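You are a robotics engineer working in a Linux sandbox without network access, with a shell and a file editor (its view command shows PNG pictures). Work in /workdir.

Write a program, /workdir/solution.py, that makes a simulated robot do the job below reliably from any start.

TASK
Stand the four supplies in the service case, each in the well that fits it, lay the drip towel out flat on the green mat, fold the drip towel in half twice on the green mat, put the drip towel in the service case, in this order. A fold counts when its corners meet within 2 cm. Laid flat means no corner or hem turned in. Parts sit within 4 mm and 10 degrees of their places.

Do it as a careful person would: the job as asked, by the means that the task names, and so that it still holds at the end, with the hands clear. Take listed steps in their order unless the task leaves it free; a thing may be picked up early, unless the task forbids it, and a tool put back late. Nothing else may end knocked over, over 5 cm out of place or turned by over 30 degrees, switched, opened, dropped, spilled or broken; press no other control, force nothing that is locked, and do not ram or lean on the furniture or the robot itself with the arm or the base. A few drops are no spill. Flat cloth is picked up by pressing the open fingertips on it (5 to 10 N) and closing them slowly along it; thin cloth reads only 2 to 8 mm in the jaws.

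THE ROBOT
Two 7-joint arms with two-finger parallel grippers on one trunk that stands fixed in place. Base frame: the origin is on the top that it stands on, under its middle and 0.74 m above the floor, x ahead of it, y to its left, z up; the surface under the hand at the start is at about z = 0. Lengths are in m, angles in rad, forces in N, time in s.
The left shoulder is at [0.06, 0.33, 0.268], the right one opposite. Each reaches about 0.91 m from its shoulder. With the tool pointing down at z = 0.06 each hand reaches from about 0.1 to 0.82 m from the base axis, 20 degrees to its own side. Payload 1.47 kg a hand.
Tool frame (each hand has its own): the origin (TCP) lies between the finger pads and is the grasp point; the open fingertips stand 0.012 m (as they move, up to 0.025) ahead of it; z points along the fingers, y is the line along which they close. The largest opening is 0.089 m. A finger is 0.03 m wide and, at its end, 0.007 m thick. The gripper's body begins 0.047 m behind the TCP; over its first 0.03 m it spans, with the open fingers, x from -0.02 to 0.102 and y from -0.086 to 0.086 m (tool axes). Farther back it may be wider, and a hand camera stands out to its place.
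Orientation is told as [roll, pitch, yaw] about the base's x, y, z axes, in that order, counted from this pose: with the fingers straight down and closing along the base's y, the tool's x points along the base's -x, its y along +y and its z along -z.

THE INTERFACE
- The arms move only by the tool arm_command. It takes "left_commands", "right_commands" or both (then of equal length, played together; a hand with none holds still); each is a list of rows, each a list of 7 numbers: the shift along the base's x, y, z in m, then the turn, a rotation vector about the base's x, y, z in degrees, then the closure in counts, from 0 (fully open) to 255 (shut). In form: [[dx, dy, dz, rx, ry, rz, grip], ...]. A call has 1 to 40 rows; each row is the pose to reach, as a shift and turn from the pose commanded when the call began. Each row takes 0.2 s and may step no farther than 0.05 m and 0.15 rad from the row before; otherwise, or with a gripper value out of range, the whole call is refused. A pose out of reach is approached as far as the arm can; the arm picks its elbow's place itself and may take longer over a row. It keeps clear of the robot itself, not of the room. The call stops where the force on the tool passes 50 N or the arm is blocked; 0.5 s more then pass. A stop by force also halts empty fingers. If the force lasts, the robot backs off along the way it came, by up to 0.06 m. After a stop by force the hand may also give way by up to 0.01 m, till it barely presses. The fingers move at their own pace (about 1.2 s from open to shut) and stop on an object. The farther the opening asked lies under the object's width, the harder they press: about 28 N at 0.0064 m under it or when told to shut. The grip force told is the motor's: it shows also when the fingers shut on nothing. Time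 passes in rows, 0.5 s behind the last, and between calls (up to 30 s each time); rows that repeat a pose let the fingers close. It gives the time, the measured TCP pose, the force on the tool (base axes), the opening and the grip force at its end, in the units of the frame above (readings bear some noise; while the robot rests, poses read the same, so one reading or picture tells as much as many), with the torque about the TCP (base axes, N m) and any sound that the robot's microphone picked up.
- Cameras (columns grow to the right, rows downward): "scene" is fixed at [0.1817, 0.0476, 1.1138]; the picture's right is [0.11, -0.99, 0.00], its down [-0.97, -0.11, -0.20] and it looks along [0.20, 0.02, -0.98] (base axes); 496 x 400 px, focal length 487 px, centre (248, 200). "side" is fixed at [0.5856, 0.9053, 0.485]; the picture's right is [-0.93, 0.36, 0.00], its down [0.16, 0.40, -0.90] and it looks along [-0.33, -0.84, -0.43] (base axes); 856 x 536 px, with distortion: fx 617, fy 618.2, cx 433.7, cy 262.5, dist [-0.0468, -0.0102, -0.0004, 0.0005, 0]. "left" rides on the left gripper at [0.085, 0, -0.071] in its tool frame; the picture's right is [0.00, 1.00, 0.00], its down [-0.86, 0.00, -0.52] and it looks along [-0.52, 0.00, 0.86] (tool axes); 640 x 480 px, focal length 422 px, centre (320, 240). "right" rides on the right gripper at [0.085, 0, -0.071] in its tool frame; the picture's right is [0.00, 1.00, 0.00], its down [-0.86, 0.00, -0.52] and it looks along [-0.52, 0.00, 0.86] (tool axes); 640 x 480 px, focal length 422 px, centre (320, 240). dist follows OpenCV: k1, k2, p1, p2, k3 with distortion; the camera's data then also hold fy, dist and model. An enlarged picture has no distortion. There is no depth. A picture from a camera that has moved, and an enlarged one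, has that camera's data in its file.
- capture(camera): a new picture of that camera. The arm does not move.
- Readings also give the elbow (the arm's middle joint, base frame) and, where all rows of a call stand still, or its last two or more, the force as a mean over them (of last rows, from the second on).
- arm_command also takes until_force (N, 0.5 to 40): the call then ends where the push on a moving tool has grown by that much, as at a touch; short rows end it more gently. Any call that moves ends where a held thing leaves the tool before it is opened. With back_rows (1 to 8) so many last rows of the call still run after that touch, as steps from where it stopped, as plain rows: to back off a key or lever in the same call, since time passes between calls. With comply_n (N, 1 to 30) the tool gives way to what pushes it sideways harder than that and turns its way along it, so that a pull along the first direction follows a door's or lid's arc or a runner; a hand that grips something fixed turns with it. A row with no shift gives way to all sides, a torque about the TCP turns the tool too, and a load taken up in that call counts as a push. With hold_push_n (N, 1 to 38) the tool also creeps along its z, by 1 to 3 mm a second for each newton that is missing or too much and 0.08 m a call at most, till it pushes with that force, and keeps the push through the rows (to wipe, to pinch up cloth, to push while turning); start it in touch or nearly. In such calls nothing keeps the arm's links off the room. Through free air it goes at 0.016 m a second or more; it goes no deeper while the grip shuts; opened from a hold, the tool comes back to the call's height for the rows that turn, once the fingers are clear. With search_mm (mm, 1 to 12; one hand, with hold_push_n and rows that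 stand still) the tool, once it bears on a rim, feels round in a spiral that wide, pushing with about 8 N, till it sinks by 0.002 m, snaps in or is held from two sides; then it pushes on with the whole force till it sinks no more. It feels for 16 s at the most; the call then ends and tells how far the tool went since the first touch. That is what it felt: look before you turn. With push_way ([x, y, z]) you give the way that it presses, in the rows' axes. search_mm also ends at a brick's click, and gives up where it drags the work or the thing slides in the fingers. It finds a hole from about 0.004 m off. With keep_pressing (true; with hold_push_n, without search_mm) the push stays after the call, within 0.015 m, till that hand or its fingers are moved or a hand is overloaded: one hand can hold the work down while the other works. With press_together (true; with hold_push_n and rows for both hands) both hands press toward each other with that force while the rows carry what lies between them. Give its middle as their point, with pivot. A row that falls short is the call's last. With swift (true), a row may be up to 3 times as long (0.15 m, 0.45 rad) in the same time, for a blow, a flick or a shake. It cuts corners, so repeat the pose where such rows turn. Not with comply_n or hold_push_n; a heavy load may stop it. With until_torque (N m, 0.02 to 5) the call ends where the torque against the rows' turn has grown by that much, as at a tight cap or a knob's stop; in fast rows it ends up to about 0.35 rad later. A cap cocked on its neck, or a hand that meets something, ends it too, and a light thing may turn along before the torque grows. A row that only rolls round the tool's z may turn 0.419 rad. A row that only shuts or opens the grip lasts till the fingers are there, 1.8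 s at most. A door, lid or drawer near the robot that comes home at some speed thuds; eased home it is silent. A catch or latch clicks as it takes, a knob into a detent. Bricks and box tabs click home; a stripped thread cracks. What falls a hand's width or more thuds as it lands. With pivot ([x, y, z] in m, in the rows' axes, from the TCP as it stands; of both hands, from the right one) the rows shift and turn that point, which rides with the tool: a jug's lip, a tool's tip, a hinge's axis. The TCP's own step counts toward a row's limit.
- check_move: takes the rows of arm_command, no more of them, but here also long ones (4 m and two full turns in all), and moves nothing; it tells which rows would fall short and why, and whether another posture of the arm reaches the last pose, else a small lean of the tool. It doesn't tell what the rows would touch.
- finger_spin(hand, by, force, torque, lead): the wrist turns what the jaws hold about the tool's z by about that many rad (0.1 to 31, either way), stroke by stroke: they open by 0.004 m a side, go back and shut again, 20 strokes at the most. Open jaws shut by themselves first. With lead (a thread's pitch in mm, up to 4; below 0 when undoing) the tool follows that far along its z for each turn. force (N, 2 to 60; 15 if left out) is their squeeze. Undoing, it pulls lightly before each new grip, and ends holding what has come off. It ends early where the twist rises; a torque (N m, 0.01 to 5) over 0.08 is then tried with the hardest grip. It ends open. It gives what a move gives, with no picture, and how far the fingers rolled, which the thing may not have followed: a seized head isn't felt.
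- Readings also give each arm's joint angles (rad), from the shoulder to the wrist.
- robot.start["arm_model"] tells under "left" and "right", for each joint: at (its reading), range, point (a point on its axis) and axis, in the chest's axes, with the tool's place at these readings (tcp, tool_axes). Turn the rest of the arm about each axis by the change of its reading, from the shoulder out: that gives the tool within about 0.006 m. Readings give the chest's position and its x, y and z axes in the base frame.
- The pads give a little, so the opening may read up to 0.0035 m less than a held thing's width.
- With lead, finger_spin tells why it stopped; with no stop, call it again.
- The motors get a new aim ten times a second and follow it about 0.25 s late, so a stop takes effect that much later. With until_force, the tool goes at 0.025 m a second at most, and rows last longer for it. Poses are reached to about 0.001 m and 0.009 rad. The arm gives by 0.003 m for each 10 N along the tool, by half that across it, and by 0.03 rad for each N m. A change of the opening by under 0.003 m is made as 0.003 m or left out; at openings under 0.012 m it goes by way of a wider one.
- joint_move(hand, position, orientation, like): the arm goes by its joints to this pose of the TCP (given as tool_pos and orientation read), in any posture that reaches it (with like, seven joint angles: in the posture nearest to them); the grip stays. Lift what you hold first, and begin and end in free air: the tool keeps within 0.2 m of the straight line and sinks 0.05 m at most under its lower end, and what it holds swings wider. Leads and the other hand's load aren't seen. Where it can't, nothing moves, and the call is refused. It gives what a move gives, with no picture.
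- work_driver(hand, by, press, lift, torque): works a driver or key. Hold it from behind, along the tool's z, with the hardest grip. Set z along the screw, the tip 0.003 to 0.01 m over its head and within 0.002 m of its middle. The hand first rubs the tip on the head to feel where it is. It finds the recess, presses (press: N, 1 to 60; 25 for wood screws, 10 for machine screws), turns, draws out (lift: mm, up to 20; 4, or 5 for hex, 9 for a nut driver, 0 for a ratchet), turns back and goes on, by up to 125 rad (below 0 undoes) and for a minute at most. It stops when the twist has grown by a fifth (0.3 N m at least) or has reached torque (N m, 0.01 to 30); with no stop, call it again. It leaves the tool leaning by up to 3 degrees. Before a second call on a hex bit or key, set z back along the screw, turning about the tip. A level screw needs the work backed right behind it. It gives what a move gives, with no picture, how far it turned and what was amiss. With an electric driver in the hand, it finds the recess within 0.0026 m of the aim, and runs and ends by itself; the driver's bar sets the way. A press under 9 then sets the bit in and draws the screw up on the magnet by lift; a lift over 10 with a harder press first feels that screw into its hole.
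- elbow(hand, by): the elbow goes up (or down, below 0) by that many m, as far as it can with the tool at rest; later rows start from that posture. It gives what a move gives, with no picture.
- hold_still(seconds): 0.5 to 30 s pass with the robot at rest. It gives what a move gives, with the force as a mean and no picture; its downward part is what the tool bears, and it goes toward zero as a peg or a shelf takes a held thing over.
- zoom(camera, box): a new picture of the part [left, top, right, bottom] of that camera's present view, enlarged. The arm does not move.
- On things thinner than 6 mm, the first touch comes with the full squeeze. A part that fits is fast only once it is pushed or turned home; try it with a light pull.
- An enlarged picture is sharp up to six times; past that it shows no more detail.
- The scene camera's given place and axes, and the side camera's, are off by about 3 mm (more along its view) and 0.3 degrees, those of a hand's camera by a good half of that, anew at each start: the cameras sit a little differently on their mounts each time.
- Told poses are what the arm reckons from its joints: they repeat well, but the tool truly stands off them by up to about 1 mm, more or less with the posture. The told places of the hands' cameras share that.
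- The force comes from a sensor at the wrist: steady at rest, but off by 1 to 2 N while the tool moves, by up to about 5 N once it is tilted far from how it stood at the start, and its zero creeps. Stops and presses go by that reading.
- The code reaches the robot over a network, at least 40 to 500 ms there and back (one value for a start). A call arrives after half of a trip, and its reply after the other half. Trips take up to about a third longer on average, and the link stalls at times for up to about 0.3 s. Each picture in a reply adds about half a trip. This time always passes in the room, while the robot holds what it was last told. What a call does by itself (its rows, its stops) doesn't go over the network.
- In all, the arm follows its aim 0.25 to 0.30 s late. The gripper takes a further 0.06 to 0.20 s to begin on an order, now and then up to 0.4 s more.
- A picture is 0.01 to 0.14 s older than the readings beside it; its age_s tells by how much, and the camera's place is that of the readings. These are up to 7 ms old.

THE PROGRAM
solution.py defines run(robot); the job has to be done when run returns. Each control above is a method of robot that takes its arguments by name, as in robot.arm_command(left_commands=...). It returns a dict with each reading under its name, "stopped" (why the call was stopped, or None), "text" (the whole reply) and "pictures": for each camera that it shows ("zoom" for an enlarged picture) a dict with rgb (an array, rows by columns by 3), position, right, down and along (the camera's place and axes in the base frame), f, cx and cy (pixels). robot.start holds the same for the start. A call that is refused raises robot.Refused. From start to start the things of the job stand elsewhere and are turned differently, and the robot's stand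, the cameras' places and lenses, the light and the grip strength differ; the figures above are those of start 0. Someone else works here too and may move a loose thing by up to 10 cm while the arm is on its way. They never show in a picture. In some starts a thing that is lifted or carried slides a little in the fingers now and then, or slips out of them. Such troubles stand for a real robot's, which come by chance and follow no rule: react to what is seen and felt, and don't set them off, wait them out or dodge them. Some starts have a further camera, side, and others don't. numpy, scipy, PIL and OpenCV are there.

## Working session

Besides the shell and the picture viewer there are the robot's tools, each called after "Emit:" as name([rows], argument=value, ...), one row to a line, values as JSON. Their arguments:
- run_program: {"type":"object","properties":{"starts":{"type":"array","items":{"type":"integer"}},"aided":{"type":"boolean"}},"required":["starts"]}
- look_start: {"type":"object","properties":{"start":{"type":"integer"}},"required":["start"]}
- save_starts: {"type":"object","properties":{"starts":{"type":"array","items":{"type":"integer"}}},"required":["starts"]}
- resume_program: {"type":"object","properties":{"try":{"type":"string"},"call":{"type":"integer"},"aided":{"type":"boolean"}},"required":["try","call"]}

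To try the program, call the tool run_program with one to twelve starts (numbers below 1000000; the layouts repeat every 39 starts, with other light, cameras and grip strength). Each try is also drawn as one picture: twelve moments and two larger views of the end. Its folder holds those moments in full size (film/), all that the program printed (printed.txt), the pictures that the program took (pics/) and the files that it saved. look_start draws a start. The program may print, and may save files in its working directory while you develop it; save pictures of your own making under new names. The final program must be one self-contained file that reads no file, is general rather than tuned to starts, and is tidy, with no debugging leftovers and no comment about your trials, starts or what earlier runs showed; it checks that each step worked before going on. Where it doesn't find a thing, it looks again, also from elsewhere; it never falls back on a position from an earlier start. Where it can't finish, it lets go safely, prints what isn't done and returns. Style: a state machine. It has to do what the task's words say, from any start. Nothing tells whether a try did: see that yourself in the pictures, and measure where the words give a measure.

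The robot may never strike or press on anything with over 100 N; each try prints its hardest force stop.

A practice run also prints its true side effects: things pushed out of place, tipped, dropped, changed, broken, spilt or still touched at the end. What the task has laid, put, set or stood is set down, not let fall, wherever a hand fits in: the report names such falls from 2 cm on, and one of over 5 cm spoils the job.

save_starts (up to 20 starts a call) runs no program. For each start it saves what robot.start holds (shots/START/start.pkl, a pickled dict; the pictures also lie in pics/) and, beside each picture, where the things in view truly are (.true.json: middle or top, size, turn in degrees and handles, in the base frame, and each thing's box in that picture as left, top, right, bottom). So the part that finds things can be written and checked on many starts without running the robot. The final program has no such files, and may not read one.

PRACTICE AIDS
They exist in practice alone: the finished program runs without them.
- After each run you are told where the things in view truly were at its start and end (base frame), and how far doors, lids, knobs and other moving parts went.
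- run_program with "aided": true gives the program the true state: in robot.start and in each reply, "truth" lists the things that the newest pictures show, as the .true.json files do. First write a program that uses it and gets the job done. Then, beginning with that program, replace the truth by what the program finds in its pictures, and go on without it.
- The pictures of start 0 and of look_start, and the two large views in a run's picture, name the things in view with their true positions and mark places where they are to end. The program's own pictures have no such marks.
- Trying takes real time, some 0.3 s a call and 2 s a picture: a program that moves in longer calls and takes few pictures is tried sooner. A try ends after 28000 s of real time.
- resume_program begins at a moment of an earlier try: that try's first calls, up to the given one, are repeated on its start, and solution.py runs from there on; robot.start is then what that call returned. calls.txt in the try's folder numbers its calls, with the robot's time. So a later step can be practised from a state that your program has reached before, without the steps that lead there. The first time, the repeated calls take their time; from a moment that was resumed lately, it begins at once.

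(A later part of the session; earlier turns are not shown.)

```bash
cd /workdir; python3 dev/sum2.py 038 1 | cut -c1-700; grep -h '^cams' runs/038*/log.txt | sort | uniq -c; grep '^lies in\|^in tray' runs/038*/log.txt | cut -c14-150
```

```text
== 84551 ('705', '1838') <the left arm cannot go there> Q228 draw S145 [0.87 Tn 72 6.6] spread 0.88 [0.41 Tn 87 5.2] spread 0.98 fold !FOLD_ONCE: stopped in row 16 (left hand): the held S35 [0.5 Tf -4 1.1] spread S89 [2.24 Tf -10 4.0] spread S70 [1.41 Tf 2 5.0] spread 0.97 fold S6 fold2 w36 w50 !FOLD_AGAIN: stopped in row 19 (right hand): the for b:Q21 c:Q12 Q12 stow w50 Q9
     SUPPLIES bridge 1.3/4/0 tub 1.2/4/0 dropper 0.5/4/0 bottle 0.7/4/0 case [0.326, 0.441] -90.0
== 123852 ('561', '1492') <the left hand did not arrive> <the left arm cannot go there> Q223 draw Q205 draw Q249 draw S199 [1.13 Tn -99 5.7] spread 0.97 fold S4 fold2 w43 w52 b:Q27 c:Q7 Q7 stow w49 Q6
     SUPPLIES bridge 0.7/4/0 tub 1.1/4/0 dropper 1.5/4/0 bottle 1.9/4/0 case [0.303, 0.322] -154.0
== 154567 ('1005', '2513') <the left arm cannot go there> !STAND: stopped (left hand): the arm was blocke <the left hand did not arrive> Q229 draw Q256 [3.75 Ff -27 0.6] spread 0.71 [0.35 Tf -39 1.8] spread 0.89 [0.62 Tf 2 1.4] spread 0.89 [0.68 Tf 7 1.3] spread 0.91 [0.66 Tf 5 1.4] spread 0.89 [0.84 Tn -80 1000.0] [1.02 Tf -80 1.6] spread 0.78 [0.41 Tf 4 1.4] spread 0.86 [0.39 Tf 3 1.2] spread 0.91 [0.4 Tf 13 1.1] spread 0.97 [0.52 Tf 9 1.2] spread 0.91 [0.46 Tf 13 1.2] spread 0.98 [0.58 Tf -78 1.4] spread 0.93 [0.4 Tf -7 1.2] spread 1.0 fold S3 fold2 w42 w42 b:Q25 c:Q14 Q14 stow w42 <the fingers did not catch all layers cleanly> Q29
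     SUPPLIES bridge 1.8/4/0 tub 1.4/4/0 dropper 1.9/4/0 bottle 0.1/4/0 case [0.318, 0.259] -147.0
== 175610 ('916', '2081') srch Q227 draw Q202 draw S170 [2.42 Ff 5 2.5] spread 0.69 [0.78 Tf -54 2.5] spread 0.72 [1.27 Tf 2 1.3] spread 0.69 [1.5 Tf 8 1.7] spread 0.71 [1.04 Tn -82 1000.0] [1.33 Tf 98 1000.0] [1.89 Tn -82 1000.0] [2.15 Ff 66 4.6] spread <the right arm cannot go there> 0.71 [1.06 Tn -82 1000.0] [1.35 Tf 98 1000.0] [2.03 Tn -82 1000.0] [2.08 Ff 69 1000.0] [2.14 Ff 79 1000.0] [2.17 Fn -101 1000.0] [2.23 Ff 62 1000.0] [2.26 Tn -82 1000.0] [2.27 Fn -109 1000.0] [2.31 Tf 98 1000.0] draw S163 [2.31 Tn 84 5.1] spread 0.96 [0.51 Tf -2 1.1] spread 0.85 [1.14 Tn 92 1000.0] [1.22 Tf 1 1.1] spread 0.94 [1.1 Tf -78 1.0] spread 0.79 [0.77 Tf 3 1.4] spread 0.81 [1.03 Tf 0 1.2] spread 0.83
     SUPPLIES bridge 0.6/4/0 tub 1.4/4/0 dropper 0.8/4/0 bottle 0.8/4/0 case [0.262, 0.127] 69.0
== 272218 ('883', '2417') Q206 draw Q337 draw S180 [0.83 Tn 73 1.4] spread 0.93 [0.26 Tf 2 1.6] spread 0.89 [0.37 Tf 1 1.6] spread 0.97 [0.45 Tf -72 4.6] spread 0.99 [0.23 Tf 3 3.9] spread 0.96 [0.72 Tn -92 1000.0] [0.81 Tn 89 1000.0] [0.83 Tf 88 4.8] spread 0.9 [0.44 Tf 1 4.2] spread 0.87 [0.39 Tf 1 1.6] spread 0.91 [0.57 Tf 5 1.6] spread 0.96 [0.55 Tf -80 1000.0] [0.57 Tn 100 5.3] spread 0.97 [0.44 Tn 89 2.0] spread 0.95 [0.47 Tn 90 3.2] spread 0.97 fold S3 fold2 w43 !FOLD_AGAIN: stopped in row 4 (left hand): the force w47 b:Q43 c:Q9 Q10 stow w53 Q10
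     SUPPLIES bridge 0.8/4/0 tub 0.2/4/0 dropper 0.9/4/0 bottle 0.8/4/0 case [0.335, 0.317] 143.0
== 329875 ('858', '2065') !STAND: stopped in row 2 (left hand): it sank a srch Q211 draw S135 [0.72 Tn 79 2.9] spread 0.97 [0.21 Tf 0 1.1] spread 0.98 [0.65 Tf -80 1.4] spread 0.89 [0.31 Tf 2 1.0] spread 0.9 [0.44 Tf 8 1.0] spread 0.91 [0.6 Tf 8 1.1] spread 0.91 [0.48 Tf 6 1.1] spread 0.91 [0.79 Tf 5 1.1] spread 0.91 [0.49 Tf 6 2.0] spread 0.91 [0.82 Tf 9 1.8] spread 0.91 [0.5 Tf 8 1.2] spread 0.91 [0.75 Tn -80 1000.0] [0.83 Tf -80 1.6] spread 0.96 [0.59 Tf 2 1.4] spread 0.95 [0.77 Tn 96 5.9] spread 0.97 [0.47 Tf 3 2.1] spread 0.9
     SUPPLIES bridge 1.1/4/0 tub 0.9/4/0 dropper 0.6/4/0 bottle 0.3/4/0 case [0.304, 0.235] -42.0
== 489037 ('777', '2014') srch Q235 draw Q219 [2.52 Ff 25 6.7] spread 0.72 [0.45 Tf -41 1.9] spread 0.88 [0.21 Tf 0 1.6] spread 0.99 [0.41 Tf 6 1.5] spread 0.98 [0.5 Tn 97 1000.0] [0.53 Tf -83 1000.0] [0.58 Tn -83 1000.0] [0.81 Tn 97 1000.0] [0.81 Tn 97 4.7] spread 0.97 fold S4 fold2 w35 w38 !FOLD_AGAIN: stopped in row 14 (left hand): the forc <the left hand did not arrive> Q46 draw Q270 draw S208 [4.51 Tf -14 1.6] spread S223 [2.4 Ff -58 0.5] spread 0.65
     SUPPLIES bridge 1.4/4/0 tub 1.7/4/0 dropper 1.4/4/0 bottle 0.6/4/0 case [0.357, 0.24] 90.0
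== 578296 ('885', '2042') !STAND: stopped in row 2 (left hand): it sank a srch !STAND: stopped in row 2 (left hand): it sank a srch Q215 draw Q338 draw !FLATTEN: stopped in row 18 (right hand): the hel Q150 draw Q139 draw Q165 [6.42 Ff 63 2.5] spread Q178 draw 0.63 [2.05 Tn -91 1000.0] [2.17 Tf 89 4.5] spread 0.68 [0.83 Tn -82 5.8] spread 0.92 [0.47 Tf 0 2.1] spread 0.93 [0.47 Tn -87 1.8] spread 0.98 [0.44 Tn 90 2.3] spread 0.96 [0.51 Tf 6 1.7] spread 0.98 [0.64 Tn -99 3.9] spread 0.98 [0.48 Tn 92 1000.0] [0.53 Tn -86 1.8] spread 0.97
     SUPPLIES bridge 1.0/4/0 tub 0.3/4/0 dropper 1.0/4/0 bottle 2.1/4/0 case [0.331, 0.339] -152.0
== 607411 ('460', '1112') Q211 draw 0.7 [0.34 Tn -80 4.9] spread 0.99 fold S4 fold2 w36 w44 b:Q28 c:Q11 Q11 stow w44 Q64
     SUPPLIES bridge 1.1/4/0 tub 1.2/4/0 dropper 0.7/4/0 bottle 1.5/4/0 case [0.286, 0.319] 169.0
== 637059 ('618', '1676') !STAND: stopped in row 2 (left hand): it sank a srch Q231 draw S178 [0.85 Tn 78 4.9] spread 0.95 [0.25 Tf 1 4.0] spread 0.99 [0.49 Tn -98 2.4] spread 0.97 [0.24 Tf 0 1.7] spread 0.97 [0.6 Tn 93 1000.0] [0.6 Tf 3 1.6] spread 0.99 [0.65 Tn 14 6.1] spread 0.97 fold S11 fold2 w38 w49 b:Q56 c:Q10 Q10 stow w38 Q9
     SUPPLIES bridge 0.6/4/0 tub 0.5/4/0 dropper 0.8/4/0 bottle 0.7/4/0 case [0.285, 0.35] 167.0
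== 731309 ('491', '1232') !STAND: stopped in row 2 (left hand): it sank a srch !STAND: stopped in row 2 (left hand): it sank a srch Q221 draw S192 draw 0.64 [0.58 Tf 79 2.1] spread 0.9 [0.16 Tf 0 1.8] spread 0.99 fold S6 fold2 w36 w41 b:Q23 c:Q16 Q15 stow w41 Q14
     SUPPLIES bridge 1.3/4/0 tub 1.1/4/0 dropper 0.8/4/0 bottle 1.5/4/0 case [0.305, 0.391] 90.0
== 836590 ('884', '2100') Q215 draw Q198 [3.97 Ff -37 2.2] spread S156 [2.41 Tf 10 3.8] spread 0.78 [0.92 Tf -3 3.5] spread 0.89 [0.55 Tf 10 1.5] spread 0.87 [0.63 Tf 5 1.5] spread 0.9 [0.97 Tf 9 1.4] spread 0.86 [0.85 Tf 7 1.2] spread 0.89 [0.96 Tn 91 1000.0] [1.09 Tf -89 1000.0] [1.29 Tf 2 1.1] spread 0.91 [0.71 Tf 7 1.3] spread 0.9 [0.89 Tn 95 1000.0] [0.93 Tf 5 1.2] spread 0.89 [0.61 Tf 3 1.1] spread 0.91 [0.81 Tf -76 1.6] spread 0.96 [0.53 Tf 8 1.3] spread 0.93
     SUPPLIES bridge 1.6/4/0 tub 0.6/4/0 dropper 1.5/4/0 bottle 1.1/4/0 case [0.297, 0.148] 117.0
     12 cams ['scene', 'right', 'left', 'side']
t123852/log.txt:in tray [[74, -77], [76, -76], [75, -77], [70, -75]] [[-69, 58], [-80, -79], [75, -77], [71, 76]]
t123852/log.txt:lies in True -0.012002196163854742 [0.167 0.161] 0.25526451727436433
t272218/log.txt:in tray [[-54, 97], [-60, 95], [-56, 99], [-50, 95]] [[-83, -59], [66, -82], [96, 72], [-56, 99]]
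t272218/log.txt:lies in True 0.0024358133844697427 [0.166 0.165] 0.2686850030681932
t607411/log.txt:in tray [[-69, 79], [-59, 76], [-9, 80], [-73, 77]] [[-69, -78], [80, -78], [84, 76], [-73, 77]]
t607411/log.txt:lies in True -0.006167237340519466 [0.167 0.165] 0.2693255292288855
t637059/log.txt:in tray [[-62, 95], [-54, 93], [-61, 95], [-62, 95]] [[-80, -60], [72, -76], [90, 78], [-62, 95]]
t637059/log.txt:lies in True 0.00011681540499097753 [0.166 0.166] 0.2724144992903057
t731309/log.txt:in tray [[-76, -73], [-72, -71], [-64, -81], [-73, -75]] [[-76, -73], [84, -73], [86, 78], [-71, 83]]
t731309/log.txt:lies in True -0.009993401136724728 [0.171 0.167] 0.275425973877564
t84551/log.txt:in tray [[64, 83], [68, 79], [71, 77], [71, 81]] [[71, 81], [-84, 77], [-84, -78], [74, -78]]
t84551/log.txt:lies in True -0.00810878321069737 [0.166 0.166] 0.27401925141787337
```

```bash
cd /workdir; ls; wc -l src/*.py; ls runs | tail -15; cat mk.sh
```

```text
__pycache__
dev
mk.sh
pics
runs
shots
solution.py
src
start0
  127 src/a_geometry.py
  157 src/b_arm.py
  248 src/c_body.py
  298 src/d_vision.py
  174 src/e_models.py
  344 src/f_supplies.py
  459 src/g_towel.py
  169 src/h_job.py
 1976 total
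035_start19
036_start19
037_start19
038_start123852
038_start154567
038_start175610
038_start272218
038_start329875
038_start489037
038_start578296
038_start607411
038_start637059
038_start731309
038_start836590
038_start84551
#!/bin/bash
# mk.sh EXP : dev build;  mk.sh : final build
cd /workdir
if [ -n "$1" ]; then cat src/[a-z]_*.py dev/harness.py dev/$1.py > solution.py
else cat src/[a-z]_*.py | grep -v '^\s*dbg(' > solution.py; fi
cat src/[a-z]_*.py dev/harness.py > dev/core.py
python3 -m py_compile solution.py && wc -l solution.py
```

```bash
cd /workdir; cat src/g_towel.py
```

```text
# ---------------------------------------------------------------- the towel's shape

TOWEL = 0.313                     # side of the towel
STRIP_SIZE = vec(0.159, 0.316)    # the towel folded once, and twice
FOLDED_SIZE = vec(0.16, 0.16)
SCRAP_TRAY = vec(0.095, 0.103)    # a tray of the towel's colour
CORNER_BERTH = 0.058              # pinches keep this far from the corners, which would stay creased
NARROWEST_HOLD = 0.112            # least distance between the two hands
WIDEST_HOLD = 0.215
WIDEST_SWING = np.radians(125)    # turned farther, the arms would cross
FLIP_COST = 0.15
HEM_INSET = 0.013
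HEM_OPENING = 0.044


class Pinch(NamedTuple):
    """Where to take the cloth, the line along which the fingers close, and their opening."""
    point: np.ndarray
    way: np.ndarray
    opening: float
    splay: float = 0.0            # extra lean of the wrist away from the other hand
    rake: float = 0.0             # more of that, only while the cloth is taken
    slack: float = 0.003          # the hand then comes this much nearer, as taut cloth pulls out of the grip

    def yaws(self):
        return [heading(self.way) + sense * np.pi / 2 for sense in (1, -1)]


class Hold(NamedTuple):
    """Pinches for both hands, and how they swing round to lay the towel, perhaps on its other face."""
    cost: float
    pinches: tuple
    swing: float
    flips: bool
    one_hem: bool


class Shape:
    """The towel as it lies, with places along its rim and how unlike a bare hem each is."""
    STRIDE = 4

    def __init__(self, outline, relief):
        self.outline, self.relief = outline, relief
        points, stride = outline.points, self.STRIDE
        self.points = ndimage.uniform_filter1d(points, 4 * stride + 1, axis=0, mode="wrap")[::stride]
        chords = np.roll(points, -2 * stride, 0) - np.roll(points, 2 * stride, 0)
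        self.inward = np.array([perp(unit(chord)) for chord in chords[::stride]])
        heights = relief(self.points[:, None] + vec(0.008, 0.015, 0.025, 0.035, 0.045)[:, None] * self.inward[:, None])
        excess = np.clip(heights - 0.0032, 0, 0.012) / 0.004
        self.thickness = ndimage.uniform_filter1d(excess @ vec(0.3, 0.3, 0.2, 0.15, 0.05), 3, mode="wrap")
        tips = np.array([corner.point for corner in outline.corners if corner.angle < 2.0] + [vec(9, 9)])
        berth = np.linalg.norm(self.points[:, None] - tips, axis=2).min(1)
        bend = np.abs(outline.bends(0.016))[::stride]
        self.costs = (self.thickness + np.clip((CORNER_BERTH - berth) / 0.012, 0, None) ** 2
                      + 4 * np.clip(bend - 0.2, 0, None) ** 2)

    def pinch(self, index):
        return Pinch(self.points[index] + HEM_INSET * self.inward[index], self.inward[index], HEM_OPENING)

    def single_pinches(self):
        """Pinches on the rim that lie apart, the best first."""
        chosen = []
        for index in np.argsort(self.costs):
            if all(norm(self.points[index] - self.points[other]) > 0.04 for other in chosen):
                chosen.append(index)
                yield self.pinch(index)

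    def holds(self, facing):
        """Unlike pairs of pinches by which to hang the towel and lay it toward `facing`, the best first."""
        count, found, chosen = len(self.points), [], []
        sites = np.flatnonzero(self.costs < 2.5)
        for i, j in itertools.permutations(sites, 2):
            span, steps = norm(self.points[j] - self.points[i]), (j - i) % count
            if not (NARROWEST_HOLD < span < WIDEST_HOLD and steps < count / 2):
                continue
            between = np.arange(i, i + steps) % count
            inward = perp(unit(self.points[j] - self.points[i]))
            bow = np.abs((self.points[between] - self.points[i]) @ inward).max()
            cost = self.costs[i] + self.costs[j] + self.thickness[between].mean() + 10 * max(0, 0.195 - span)
            cost += np.clip((bow - 0.012) / 0.015, 0, 1.5)
            for flips in (False, True):
                swing = wrap(facing - heading(inward) + flips * np.pi)
                if abs(swing) < WIDEST_SWING:
                    found.append((cost + 0.15 * swing ** 2 + FLIP_COST * flips, i, j, swing, flips, bow < 0.02))
        for cost, i, j, swing, flips, one_hem in sorted(found):
            key = np.r_[self.points[i], self.points[j], flips]
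            if all(np.abs(key - other).max() > 0.028 for other in chosen):
                chosen.append(key)
                yield Hold(cost, (self.pinch(i), self.pinch(j)), swing, flips, one_hem)

    def middle_pinch(self, across, sense, inset, opening):
        """A pinch midway along one of the two sides that run along `across`.

        What the side lacks of the towel's length is taken to lie in its bumps.
        """
        centre, outward = self.outline.box.centre, sense * perp(across)
        a, b = ((self.outline.points - centre) @ np.array([across, outward]).T).T
        side = np.median(b[(b > 0) & (np.abs(a) < 0.025)])
        band = np.abs(b - side + 0.028) < 0.014
        low, high = np.median(a[band & (a < 0)]), np.median(a[band & (a > 0)])
        line = centre + np.linspace(low + 0.008, high - 0.008, 60)[:, None] * across + (side - 0.028) * outward
        heights = self.relief(line)
        bumps = np.clip(heights - np.median(heights) - 0.001, 0, 0.012).reshape(2, -1) ** 2
        share = (bumps[1].sum() - bumps[0].sum()) / (bumps.sum() + 2e-5)
        lack = TOWEL - (high - low)
        middle = (low + high) / 2 + (share * lack / 2 if 0 < lack < 0.04 else 0.0)
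        dbg('middle', round(high - low, 4), round(share, 2))
        return Pinch(centre + middle * across + (side - inset) * outward, across, opening)


# ---------------------------------------------------------------- handling the towel

PINCH_FORCE = 7.0
HOVER = 0.13
TOUCH = 0.031                     # tool height at which half-open fingertips are just off the table
DOUBLE_LOOP = (0.0031, 0.0075)    # a loop of doubled cloth reads this in the jaws; a bunch reads more
LIFTED = 0.075
LAID = 0.046                      # tool height at which held cloth is let go
NEAREST_LAY = 0.24                # least x at which the hands lay cloth down
PAST_EDGE = 0.27                  # this far ahead of the mat's middle, cloth hangs clear of the table
TRAIL = 0.07                      # towed cloth turns like a trailer of this length
OVER_WALL = 0.088                 # tool height at which towed cloth crosses the case's wall


class Stage(NamedTuple):
    """A waypoint of held cloth: the hold's middle, the share of its swing done, the wrists' lean."""
    middle: np.ndarray
    height: float
    share: float = 1.0
    lean: np.ndarray = vec(0, 0)


def tips(point, height, yaw, lean):
    """The tool pose whose fingertips are over the point."""
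    return tool(at(point + 0.02 * lean, height), yaw, lean)


def hoist(middle, target, top, lean=vec(0, 0)):
    """Stages that lift the cloth and swing it round on the way to hang over `target`."""
    return [Stage(middle, 0.19, 0.0)] + [
        Stage(middle + share * (target - middle), min(top, 0.19 + 0.45 * share), share, share * lean)
        for share in np.linspace(0.2, 1, 5)]


def draw_down(start, end, depth, height, lead=0.0):
    """Stages that draw cloth hanging `depth` deep from over `start` down to `end`; the wrists lead by an angle."""
    way = unit(end - start)
    return [Stage(start + 0.65 * (end - start), height + 0.2 * depth, 1, min(max(lead, 0), 0.6) * way),
            Stage(start + 0.93 * (end - start), height + 0.01, 1, lead * way), Stage(end, height, 1, lead * way)]


def tow(start, outward, tray, way):
    """Stages that tow cloth round a bend and over a wall into the tray; each share is the cloth's turn in rad."""
    gate, end = tray.centre - 0.16 * way, tray.centre + 0.068 * way
    pull = 0.45 * norm(gate - start)
    bend = BPoly(np.array([start, start + pull * outward, gate - pull * way, gate])[:, None], (0, 1))
    points = np.vstack([bend(np.linspace(0, 1, 25)[1:]), np.linspace(gate, end, 16)[1:]])
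    stages, tail = [], start - TRAIL * outward
    for point in points:
        tail = point - TRAIL * unit(point - tail)
        height = np.interp(norm(point - end), (0, 0.04, 0.13, 0.22, 0.3), (0.04, 0.05, OVER_WALL, OVER_WALL, 0.065))
        stages.append(Stage(point, height, wrap(heading(point - tail) - heading(outward))))
    return stages[2::3]


class TowelWork:
    """Looks at the towel and handles it."""

    def __init__(self, body):
        self.body = body
        self.mat = None
        self.scrap_tray = None

    def watch(self, centre):
        """The hands step aside and look at the table round `centre`."""
        body = self.body
        for hand in sorted(HANDS, key=lambda h: -SIDE[h] * (body.pose(h).p[1] - centre[1])):
            side = SIDE[hand]
            eyes = [vec(0.4, centre[1] + side * out, 0.5) for out in (0.18, 0.28, 0.38, 0.48, 0.1)]
            body.go_to(hand, [camera_pose(eye, at(centre, 0) + vec(0, side * 0.03, 0), vec(0, -side))
                              for eye in eyes])
        if min(body.opening(hand) for hand in HANDS) < 0.085:
            body.grip(HANDS, 0)
        return body.pictures(HANDS)

    def step_aside(self, hand):
        side, place = SIDE[hand], vec(0.42, SIDE[hand] * 0.52, 0.36)
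        if norm(self.body.pose(hand).p - place) > 0.01:
            self.body.go_to(hand, [tool(place, side * yaw, vec(-0.3, side * 0.3)) for yaw in (1.6, 2.4)])

    def align_cameras(self, overview):
        """Looks at the mat from several sides with each hand, to learn just how the cameras sit."""
        body = self.body
        centre = find_mat([overview]).centre
        body.keep_near(centre)
        looks = {hand: [view] for hand, view in zip(HANDS, self.watch(centre))}
        for hand, side in SIDE.items():
            self.step_aside(OTHER[hand])
            for eye, aim, tops in (((0.06, 0.03, 0.44), (0.0, -0.03), ((0, 1), (0.5, 1), (1, 0.5))),
                                   ((0.07, 0.0, 0.31), (0.07, 0.0), ((1, 0), (1, 0.4), (-1, 0)))):
                mirror = vec(1, side, 1)
                body.go_to(hand, [camera_pose(at(centre, 0) + mirror * eye, at(centre + mirror[:2] * aim, 0),
                                              mirror[:2] * top) for top in tops])
                looks[hand].append(body.picture(hand))
        body.mounts, self.mat = calibrate(looks, find_mat([looks[hand][0] for hand in HANDS]))

    def outline(self, views):
        patch, seen = colour_map(views, yellow, 0.003)
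        cells = map_points(0)[..., :2]
        patch &= self.mat.local(cells)[..., 0] < self.mat.size[0] / 2 + 0.035
        patch = ndimage.binary_fill_holes(patch)
        score, tray = find_box(patch, SCRAP_TRAY)
        if score > 0.68 and self.mat.beyond(tray.centre) > 0.03:
            self.scrap_tray = tray
            self.body.obstacles["scrap tray"] = tray.wall_balls(0.025)
        if self.scrap_tray:
            patch &= self.scrap_tray.beyond(cells) > 0.01
        patch = patch.astype(np.uint8)
        core = largest_blob(cv2.morphologyEx(patch, cv2.MORPH_OPEN, disc(0.01)))
        if core.sum() * MAP_CELL ** 2 < 0.012:
            raise Setback("the towel is not in view")
        blob = largest_blob(patch & cv2.dilate(core, disc(0.022)))
        dbg('survey', views)
        return Outline(blob), seen[cv2.dilate(blob, disc(0.005)) > 0].all()

    def find_towel(self, centre):
        for _ in range(3):
            views = self.watch(centre)
            outline, whole = self.outline(views)
            if whole:
                break
            centre = outline.centre
        return Shape(outline, Relief(views, self.mat, outline.points))

    def lane(self):
        """How far left of the mat's middle to lay the open towel: clear of the case, and where both hands reach."""
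        half = self.mat.size[1] / 2
        room = min(half, self.mat.local(self.body.obstacles["case"][:, :2])[:, 1].min() - 0.015)
        spare = max(0.0, (room + half - TOWEL) / 2 - 0.02)
        return np.clip(-self.mat.centre[1], (room - half) / 2 - spare, (room - half) / 2 + spare)

    def carry_paths(self, pinches, stages, swing, eases=(0.5, 1.0)):
        """For each hand, the ways to come down on its pinch, carry it through the stages, and leave."""
        middle = np.mean([pinch.point for pinch in pinches.values()], axis=0)
        choices = {hand: [] for hand in pinches}
        for hand, pinch in pinches.items():
            span, elbow_room = norm(pinch.point - middle), self.body.arms[hand].elbow_room
            splay = pinch.splay + (np.clip(6 * (0.1 - span), 0, 0.26) if span else 0.0)
            narrow = splay > 0.1
            for ease, yaw in itertools.product(eases, pinch.yaws()):
                lean = (splay + pinch.rake) * unit(pinch.point - middle) + (not narrow) * ease * elbow_room(pinch.point)
                most = 0.28 + pinch.splay + pinch.rake
                lean = np.clip(lean @ perp(pinch.way), -most, most) * perp(pinch.way)
                path = [tips(pinch.point, z, yaw, lean) for z in (HOVER, TOUCH + 0.015 * norm(lean), LIFTED)]
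                for stage in stages:
                    out = along(heading(pinch.point - middle) + stage.share * swing)
                    point = stage.middle + max(span - pinch.slack, 0) * out
                    room = ease * elbow_room(point)
                    room = 2 * (room @ perp(out)) * perp(out) if narrow else room
                    lean = stage.lean + (splay + (1 - stage.share) * pinch.rake) * out + room
                    path.append(tips(point, stage.height, yaw + stage.share * swing, lean))
                back = path[-1].shifted(-0.035 * path[-1].R[:, 2])
                choices[hand].append(path + [back, back.at_height(HOVER)])
        return choices

    def lay_stages(self, middle, depth, end, slant=0.0, lean=0.59, height=LAID, lead=0.0):
        """Stages that hang the towel past the table's edge and draw it in, till the hold is at `end`.

        Its hem thus slides up over the edge, and no corner lands on its tip and tucks under.
        """
        end = max(end[0], NEAREST_LAY - self.mat.centre[0]), end[1]
        far = self.mat.place(PAST_EDGE, end[1] + np.tan(slant) * (PAST_EDGE - end[0]))
        top, lean = depth + 0.045, -lean * along(self.mat.angle)
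        return (hoist(middle, far, top, lean) + [Stage(far, top - 0.075, 1, lean)]
                + draw_down(far, self.mat.place(*end), depth, height, lead))

    def plan_lay(self, pinches, swing, depth, end, slant=0.0, **landing):
        stages = self.lay_stages((pinches[0].point + pinches[1].point) / 2, depth, end, slant, **landing)
        leftward = perp(along(self.mat.angle - swing))
        pinches = dict(zip(HANDS, sorted(pinches, key=lambda pinch: -pinch.point @ leftward)))
        return self.body.plan(self.carry_paths(pinches, stages, wrap(swing + slant))), pinches

    def pinch_up(self, plan, pinches):
        """Presses the fingertips on the cloth, closes them, and lifts it a little."""
        body, grip = self.body, closure(max(pinch.opening for pinch in pinches.values()))
        body.grips.update(dict.fromkeys(pinches, grip))
        body.move(plan.leg(1, 2, pinches), 0.025)
        body.grip(pinches, *[grip] * 4, SHUT, SHUT, hold_push_n=PINCH_FORCE)
        body.haul(plan.leg(2, 3, pinches), 0.025)
        dbg('pinched', list(pinches))
        self.check_hold(pinches)

    def check_hold(self, hands):
        if min(self.body.opening(hand) for hand in hands) < 0.0007:
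            raise Setback("the towel is not in the fingers")

    def bring(self, plan):
        """Takes the pinched cloth through the air and draws it down."""
        self.body.haul(plan.leg(2, -6))
        dbg('hung', list(plan.paths))
        self.body.haul(plan.leg(-6, -2), 0.03)

    def let_go(self, plan):
        dbg('letgo', list(plan.paths))
        self.body.grip(plan.paths, closure(0.03))
        self.body.run(plan.leg(-2, None), 0.025)

    def comb(self):
        """Lets go of a hem that has landed turned in, and strokes it out with the open fingers."""
        body, back = self.body, at(-along(self.mat.angle), 0)
        body.grip(HANDS, closure(0.034))
        strokes = ((-0.02, LAID), (-0.025, 0.034), (0.05, 0.034), (0.03, HOVER))
        body.move({hand: [body.pose(hand).shifted(run * back).at_height(z) for run, z in strokes] for hand in HANDS}, 0.015)

    def carry(self, plan, pinches, flips=False):
        self.body.enter(plan)
        self.pinch_up(plan, pinches)
        self.bring(plan)
        if flips:
            self.comb()
        else:
            self.let_go(plan)

    def draw_out(self, shape):
        """Hangs the towel from one hand and draws it onto the mat, so that a corner trails behind."""
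        for pinch, hand in itertools.product(itertools.islice(shape.single_pinches(), 5), HANDS[::-1]):
            if SIDE[hand] * pinch.point[1] < -0.2:
                continue
            self.step_aside(OTHER[hand])
            paths = []
            for slant, left in ((0.42, -0.08), (0.2, -0.02), (-0.42, 0.05), (0.2, -0.1)):
                stages = self.lay_stages(pinch.point, 0.35, (-0.13, self.lane() + left), slant, 0.75)
                swing = wrap(self.mat.angle + slant - heading(pinch.way))
                paths += self.carry_paths({hand: pinch}, stages, swing)[hand]
            plan = self.body.plan({hand: paths}, bias=0.25)
            if plan is not NO_PLAN:
                dbg('act draw', [pinch])
                return self.carry(plan, {hand: pinch})
        raise Setback("neither hand reaches the towel")

    def spread(self, shape, worst):
        """Hangs the towel from both hands and lays it on the mat; returns the hold, if one is good enough."""
        lane = self.lane()
        for hold in itertools.islice(shape.holds(self.mat.angle), 10):
            if hold.cost > worst:
                break
            middle = (hold.pinches[0].point + hold.pinches[1].point) / 2
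            aside = 0.6 * (middle - shape.outline.centre) @ perp(along(self.mat.angle - hold.swing))
            ends = ([((-0.115, lane + np.clip(aside, -0.04, 0.04)), 0.0)] if hold.one_hem
                    else [((-0.11, lane - 0.06), 0.35), ((-0.1, lane + 0.01), 0.0)])
            splays = (0.0, 0.2) if norm(middle - hold.pinches[0].point) > 0.075 else (0.0,)
            plan, pinches = handiest(
                self.plan_lay([pinch._replace(splay=splay) for pinch in hold.pinches], hold.swing, TOWEL, *end,
                              lead=-0.45 * hold.flips) for splay in splays for end in ends)
            dbg('spread plan', round(hold.cost, 2), 'FT'[int(hold.one_hem)] + 'nf'[hold.flips], round(np.degrees(hold.swing)), round(plan.cost, 1))
            if plan is not NO_PLAN:
                dbg('act spread', pinches.values())
                self.carry(plan, pinches, hold.flips)
                return hold
        return None

    def fold_once(self, shape):
        """Lifts the flat towel by its middle line and lays it doubled, the fold toward the robot.

        Far to the right it is laid nearer and a little turned, so that both hands reach it for the next fold.
        """
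        angle, lane = shape.outline.box.angle, self.lane()
        remote = max(0.0, -0.12 - self.mat.place(0.0, lane)[1])
        pinches = [shape.middle_pinch(along(angle), sense, 0.022, 0.034) for sense in (1, -1)]
        plan, pinches = handiest(
            self.plan_lay(pinches, self.mat.angle - angle, TOWEL / 2, (-0.06 - 0.35 * remote, lane + 0.13 * remote + left),
                          -1.6 * remote, height=0.035) for left in (0.0, -0.02, 0.02))
        dbg('act fold', pinches.values())
        self.carry(plan, pinches)

    def fold_again(self, shape):
        """Lifts the doubled towel by its middle line and lays it down in four layers.

        The hand on the first fold raises a ridge in both layers; the other hand closes on that ridge.
        The wrists lead as it is laid, since a sharp bend at the fingers would shift the layers.
        """
        body, angle = self.body, shape.outline.box.angle
        near = shape.middle_pinch(perp(along(angle)), 1, 0.012, 0.034)._replace(slack=-0.002)
        far = shape.middle_pinch(perp(along(angle)), -1, 0.028, 0.05)._replace(slack=-0.002, rake=0.17)

        def lays(lead):
            for left, sense in itertools.product((0.0, 0.06, -0.06, 0.03, 0.09), (1, -1)):
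                yield self.plan_lay([near, far], self.mat.angle - angle + sense * np.pi / 2, TOWEL / 2, (0.035, left),
                                    height=0.04, lead=lead)

        plan, pinches = handiest((handiest(lays(lead), 5.5) for lead in (0.7, 0.5)), 10.0)
        dbg('act fold2', pinches.values())
        first, second = sorted(HANDS, key=lambda hand: pinches[hand].point[0])
        body.enter(plan)
        self.pinch_up(plan, {first: pinches[first]})
        if not self.holds_all_layers(first):
            body.run(plan.leg(1, 2, [first]), 0.025)
            self.pinch_up(plan, {first: pinches[first]})
        for lift, opening, press in ((0.0, 0.05, {}), (0.025, 0.05, {}), (0.0, 0.044, {"hold_push_n": 4.0})):
            if lift:
                body.haul({first: [body.pose(first).raised(lift)]}, 0.025)
            body.grip([second], closure(opening))
            body.run(plan.leg(1, 2, [second]), 0.025)
            dbg('ridge', [second])
            body.grip([second], *[closure(opening)] * 3 * len(press), SHUT, **press)
            dbg('pinched', [second])
            if self.holds_all_layers(second):
                break
        if not all(self.holds_all_layers(hand) for hand in HANDS):
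            raise Setback("the fingers did not catch both layers cleanly")
        self.bring(plan)
        self.let_go(plan)

    def holds_all_layers(self, hand):
        return DOUBLE_LOOP[0] < self.body.opening(hand) < DOUBLE_LOOP[1]

    def stow(self, shape, tray, inset):
        """Takes the folded towel by its last fold and tows it in over a wall of the compartment."""
        body, inward = self.body, along(shape.outline.box.angle)
        pinch = Pinch(shape.middle_pinch(perp(inward), 1, inset, 0.0).point, inward, inset + 0.014)
        ways = sorted((along(tray.angle + quarter * np.pi / 2) for quarter in (0, 2, -1)),
                      key=lambda way: -way @ along(self.mat.angle + 1.8))
        self.step_aside("right")
        aside, tilt = at(-inward * pinch.opening / 2, 0), turn(-0.1 * at(perp(inward), 0))
        paths = [[Pose(pose.p + aside, tilt @ pose.R) for pose in path[:2]] + path[2:] for way in ways[:2] for path in
                 self.carry_paths({"left": pinch}, tow(pinch.point, -inward, tray, way), 1.0, (0, 0.5, 1))["left"]]
        walls = body.obstacles.pop("case")
        plan = body.plan({"left": paths}, bias=0.3)
        body.obstacles["case"] = walls
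        dbg('act stow', [pinch])
        body.enter(plan)
        body.grips["left"] = closure(pinch.opening)
        body.move(plan.leg(1, 2), 0.025)
        self.scoop(pinch)
        dbg('pinched', ['left'])
        if self.holds_all_layers("left"):
            body.haul(plan.leg(2, 3), 0.025)
        if not self.holds_all_layers("left"):
            raise Setback("the fingers did not catch all layers cleanly")
        body.haul(plan.leg(3, -2), 0.03)
        self.let_go(plan)

    def scoop(self, pinch):
        """Closes the left hand on a folded edge; it follows its fingers, so the one on the cloth pins all layers."""
        body = self.body
        openings = [pinch.opening] * 4 + list(np.linspace(pinch.opening, 0.014, 7)) + [0.0] * 3
        rows = [body.pose("left").shifted(at(pinch.way * (pinch.opening - opening) / 2, 0)) for opening in openings]
        body.command({"left": rows[:1] + rows}, [closure(opening) for opening in openings], hold_push_n=6.0)

    def lies_in(self, tray):
        """Looks down on the compartment, and tells if the towel lies folded within its walls."""
        aim = at(tray.centre, 0)
        self.body.go_to("left", [camera_pose(aim + vec(ahead, 0, 0.42), aim, vec(x, y))
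                                 for ahead in (0.03, 0.09) for y in (-1, 1) for x in (0, -0.5, 0.5)])
        self.body.grip(["left"], 0)
        outline, whole = self.outline([self.body.picture("left")])
        dbg('lies in', whole, tray.beyond(outline.points).max(), outline.box.size, outline.area / TOWEL ** 2)
        return whole and tray.beyond(outline.points).max() < 0.007 and outline.fills(FOLDED_SIZE, 0.012, 0.018, 0.025)
```

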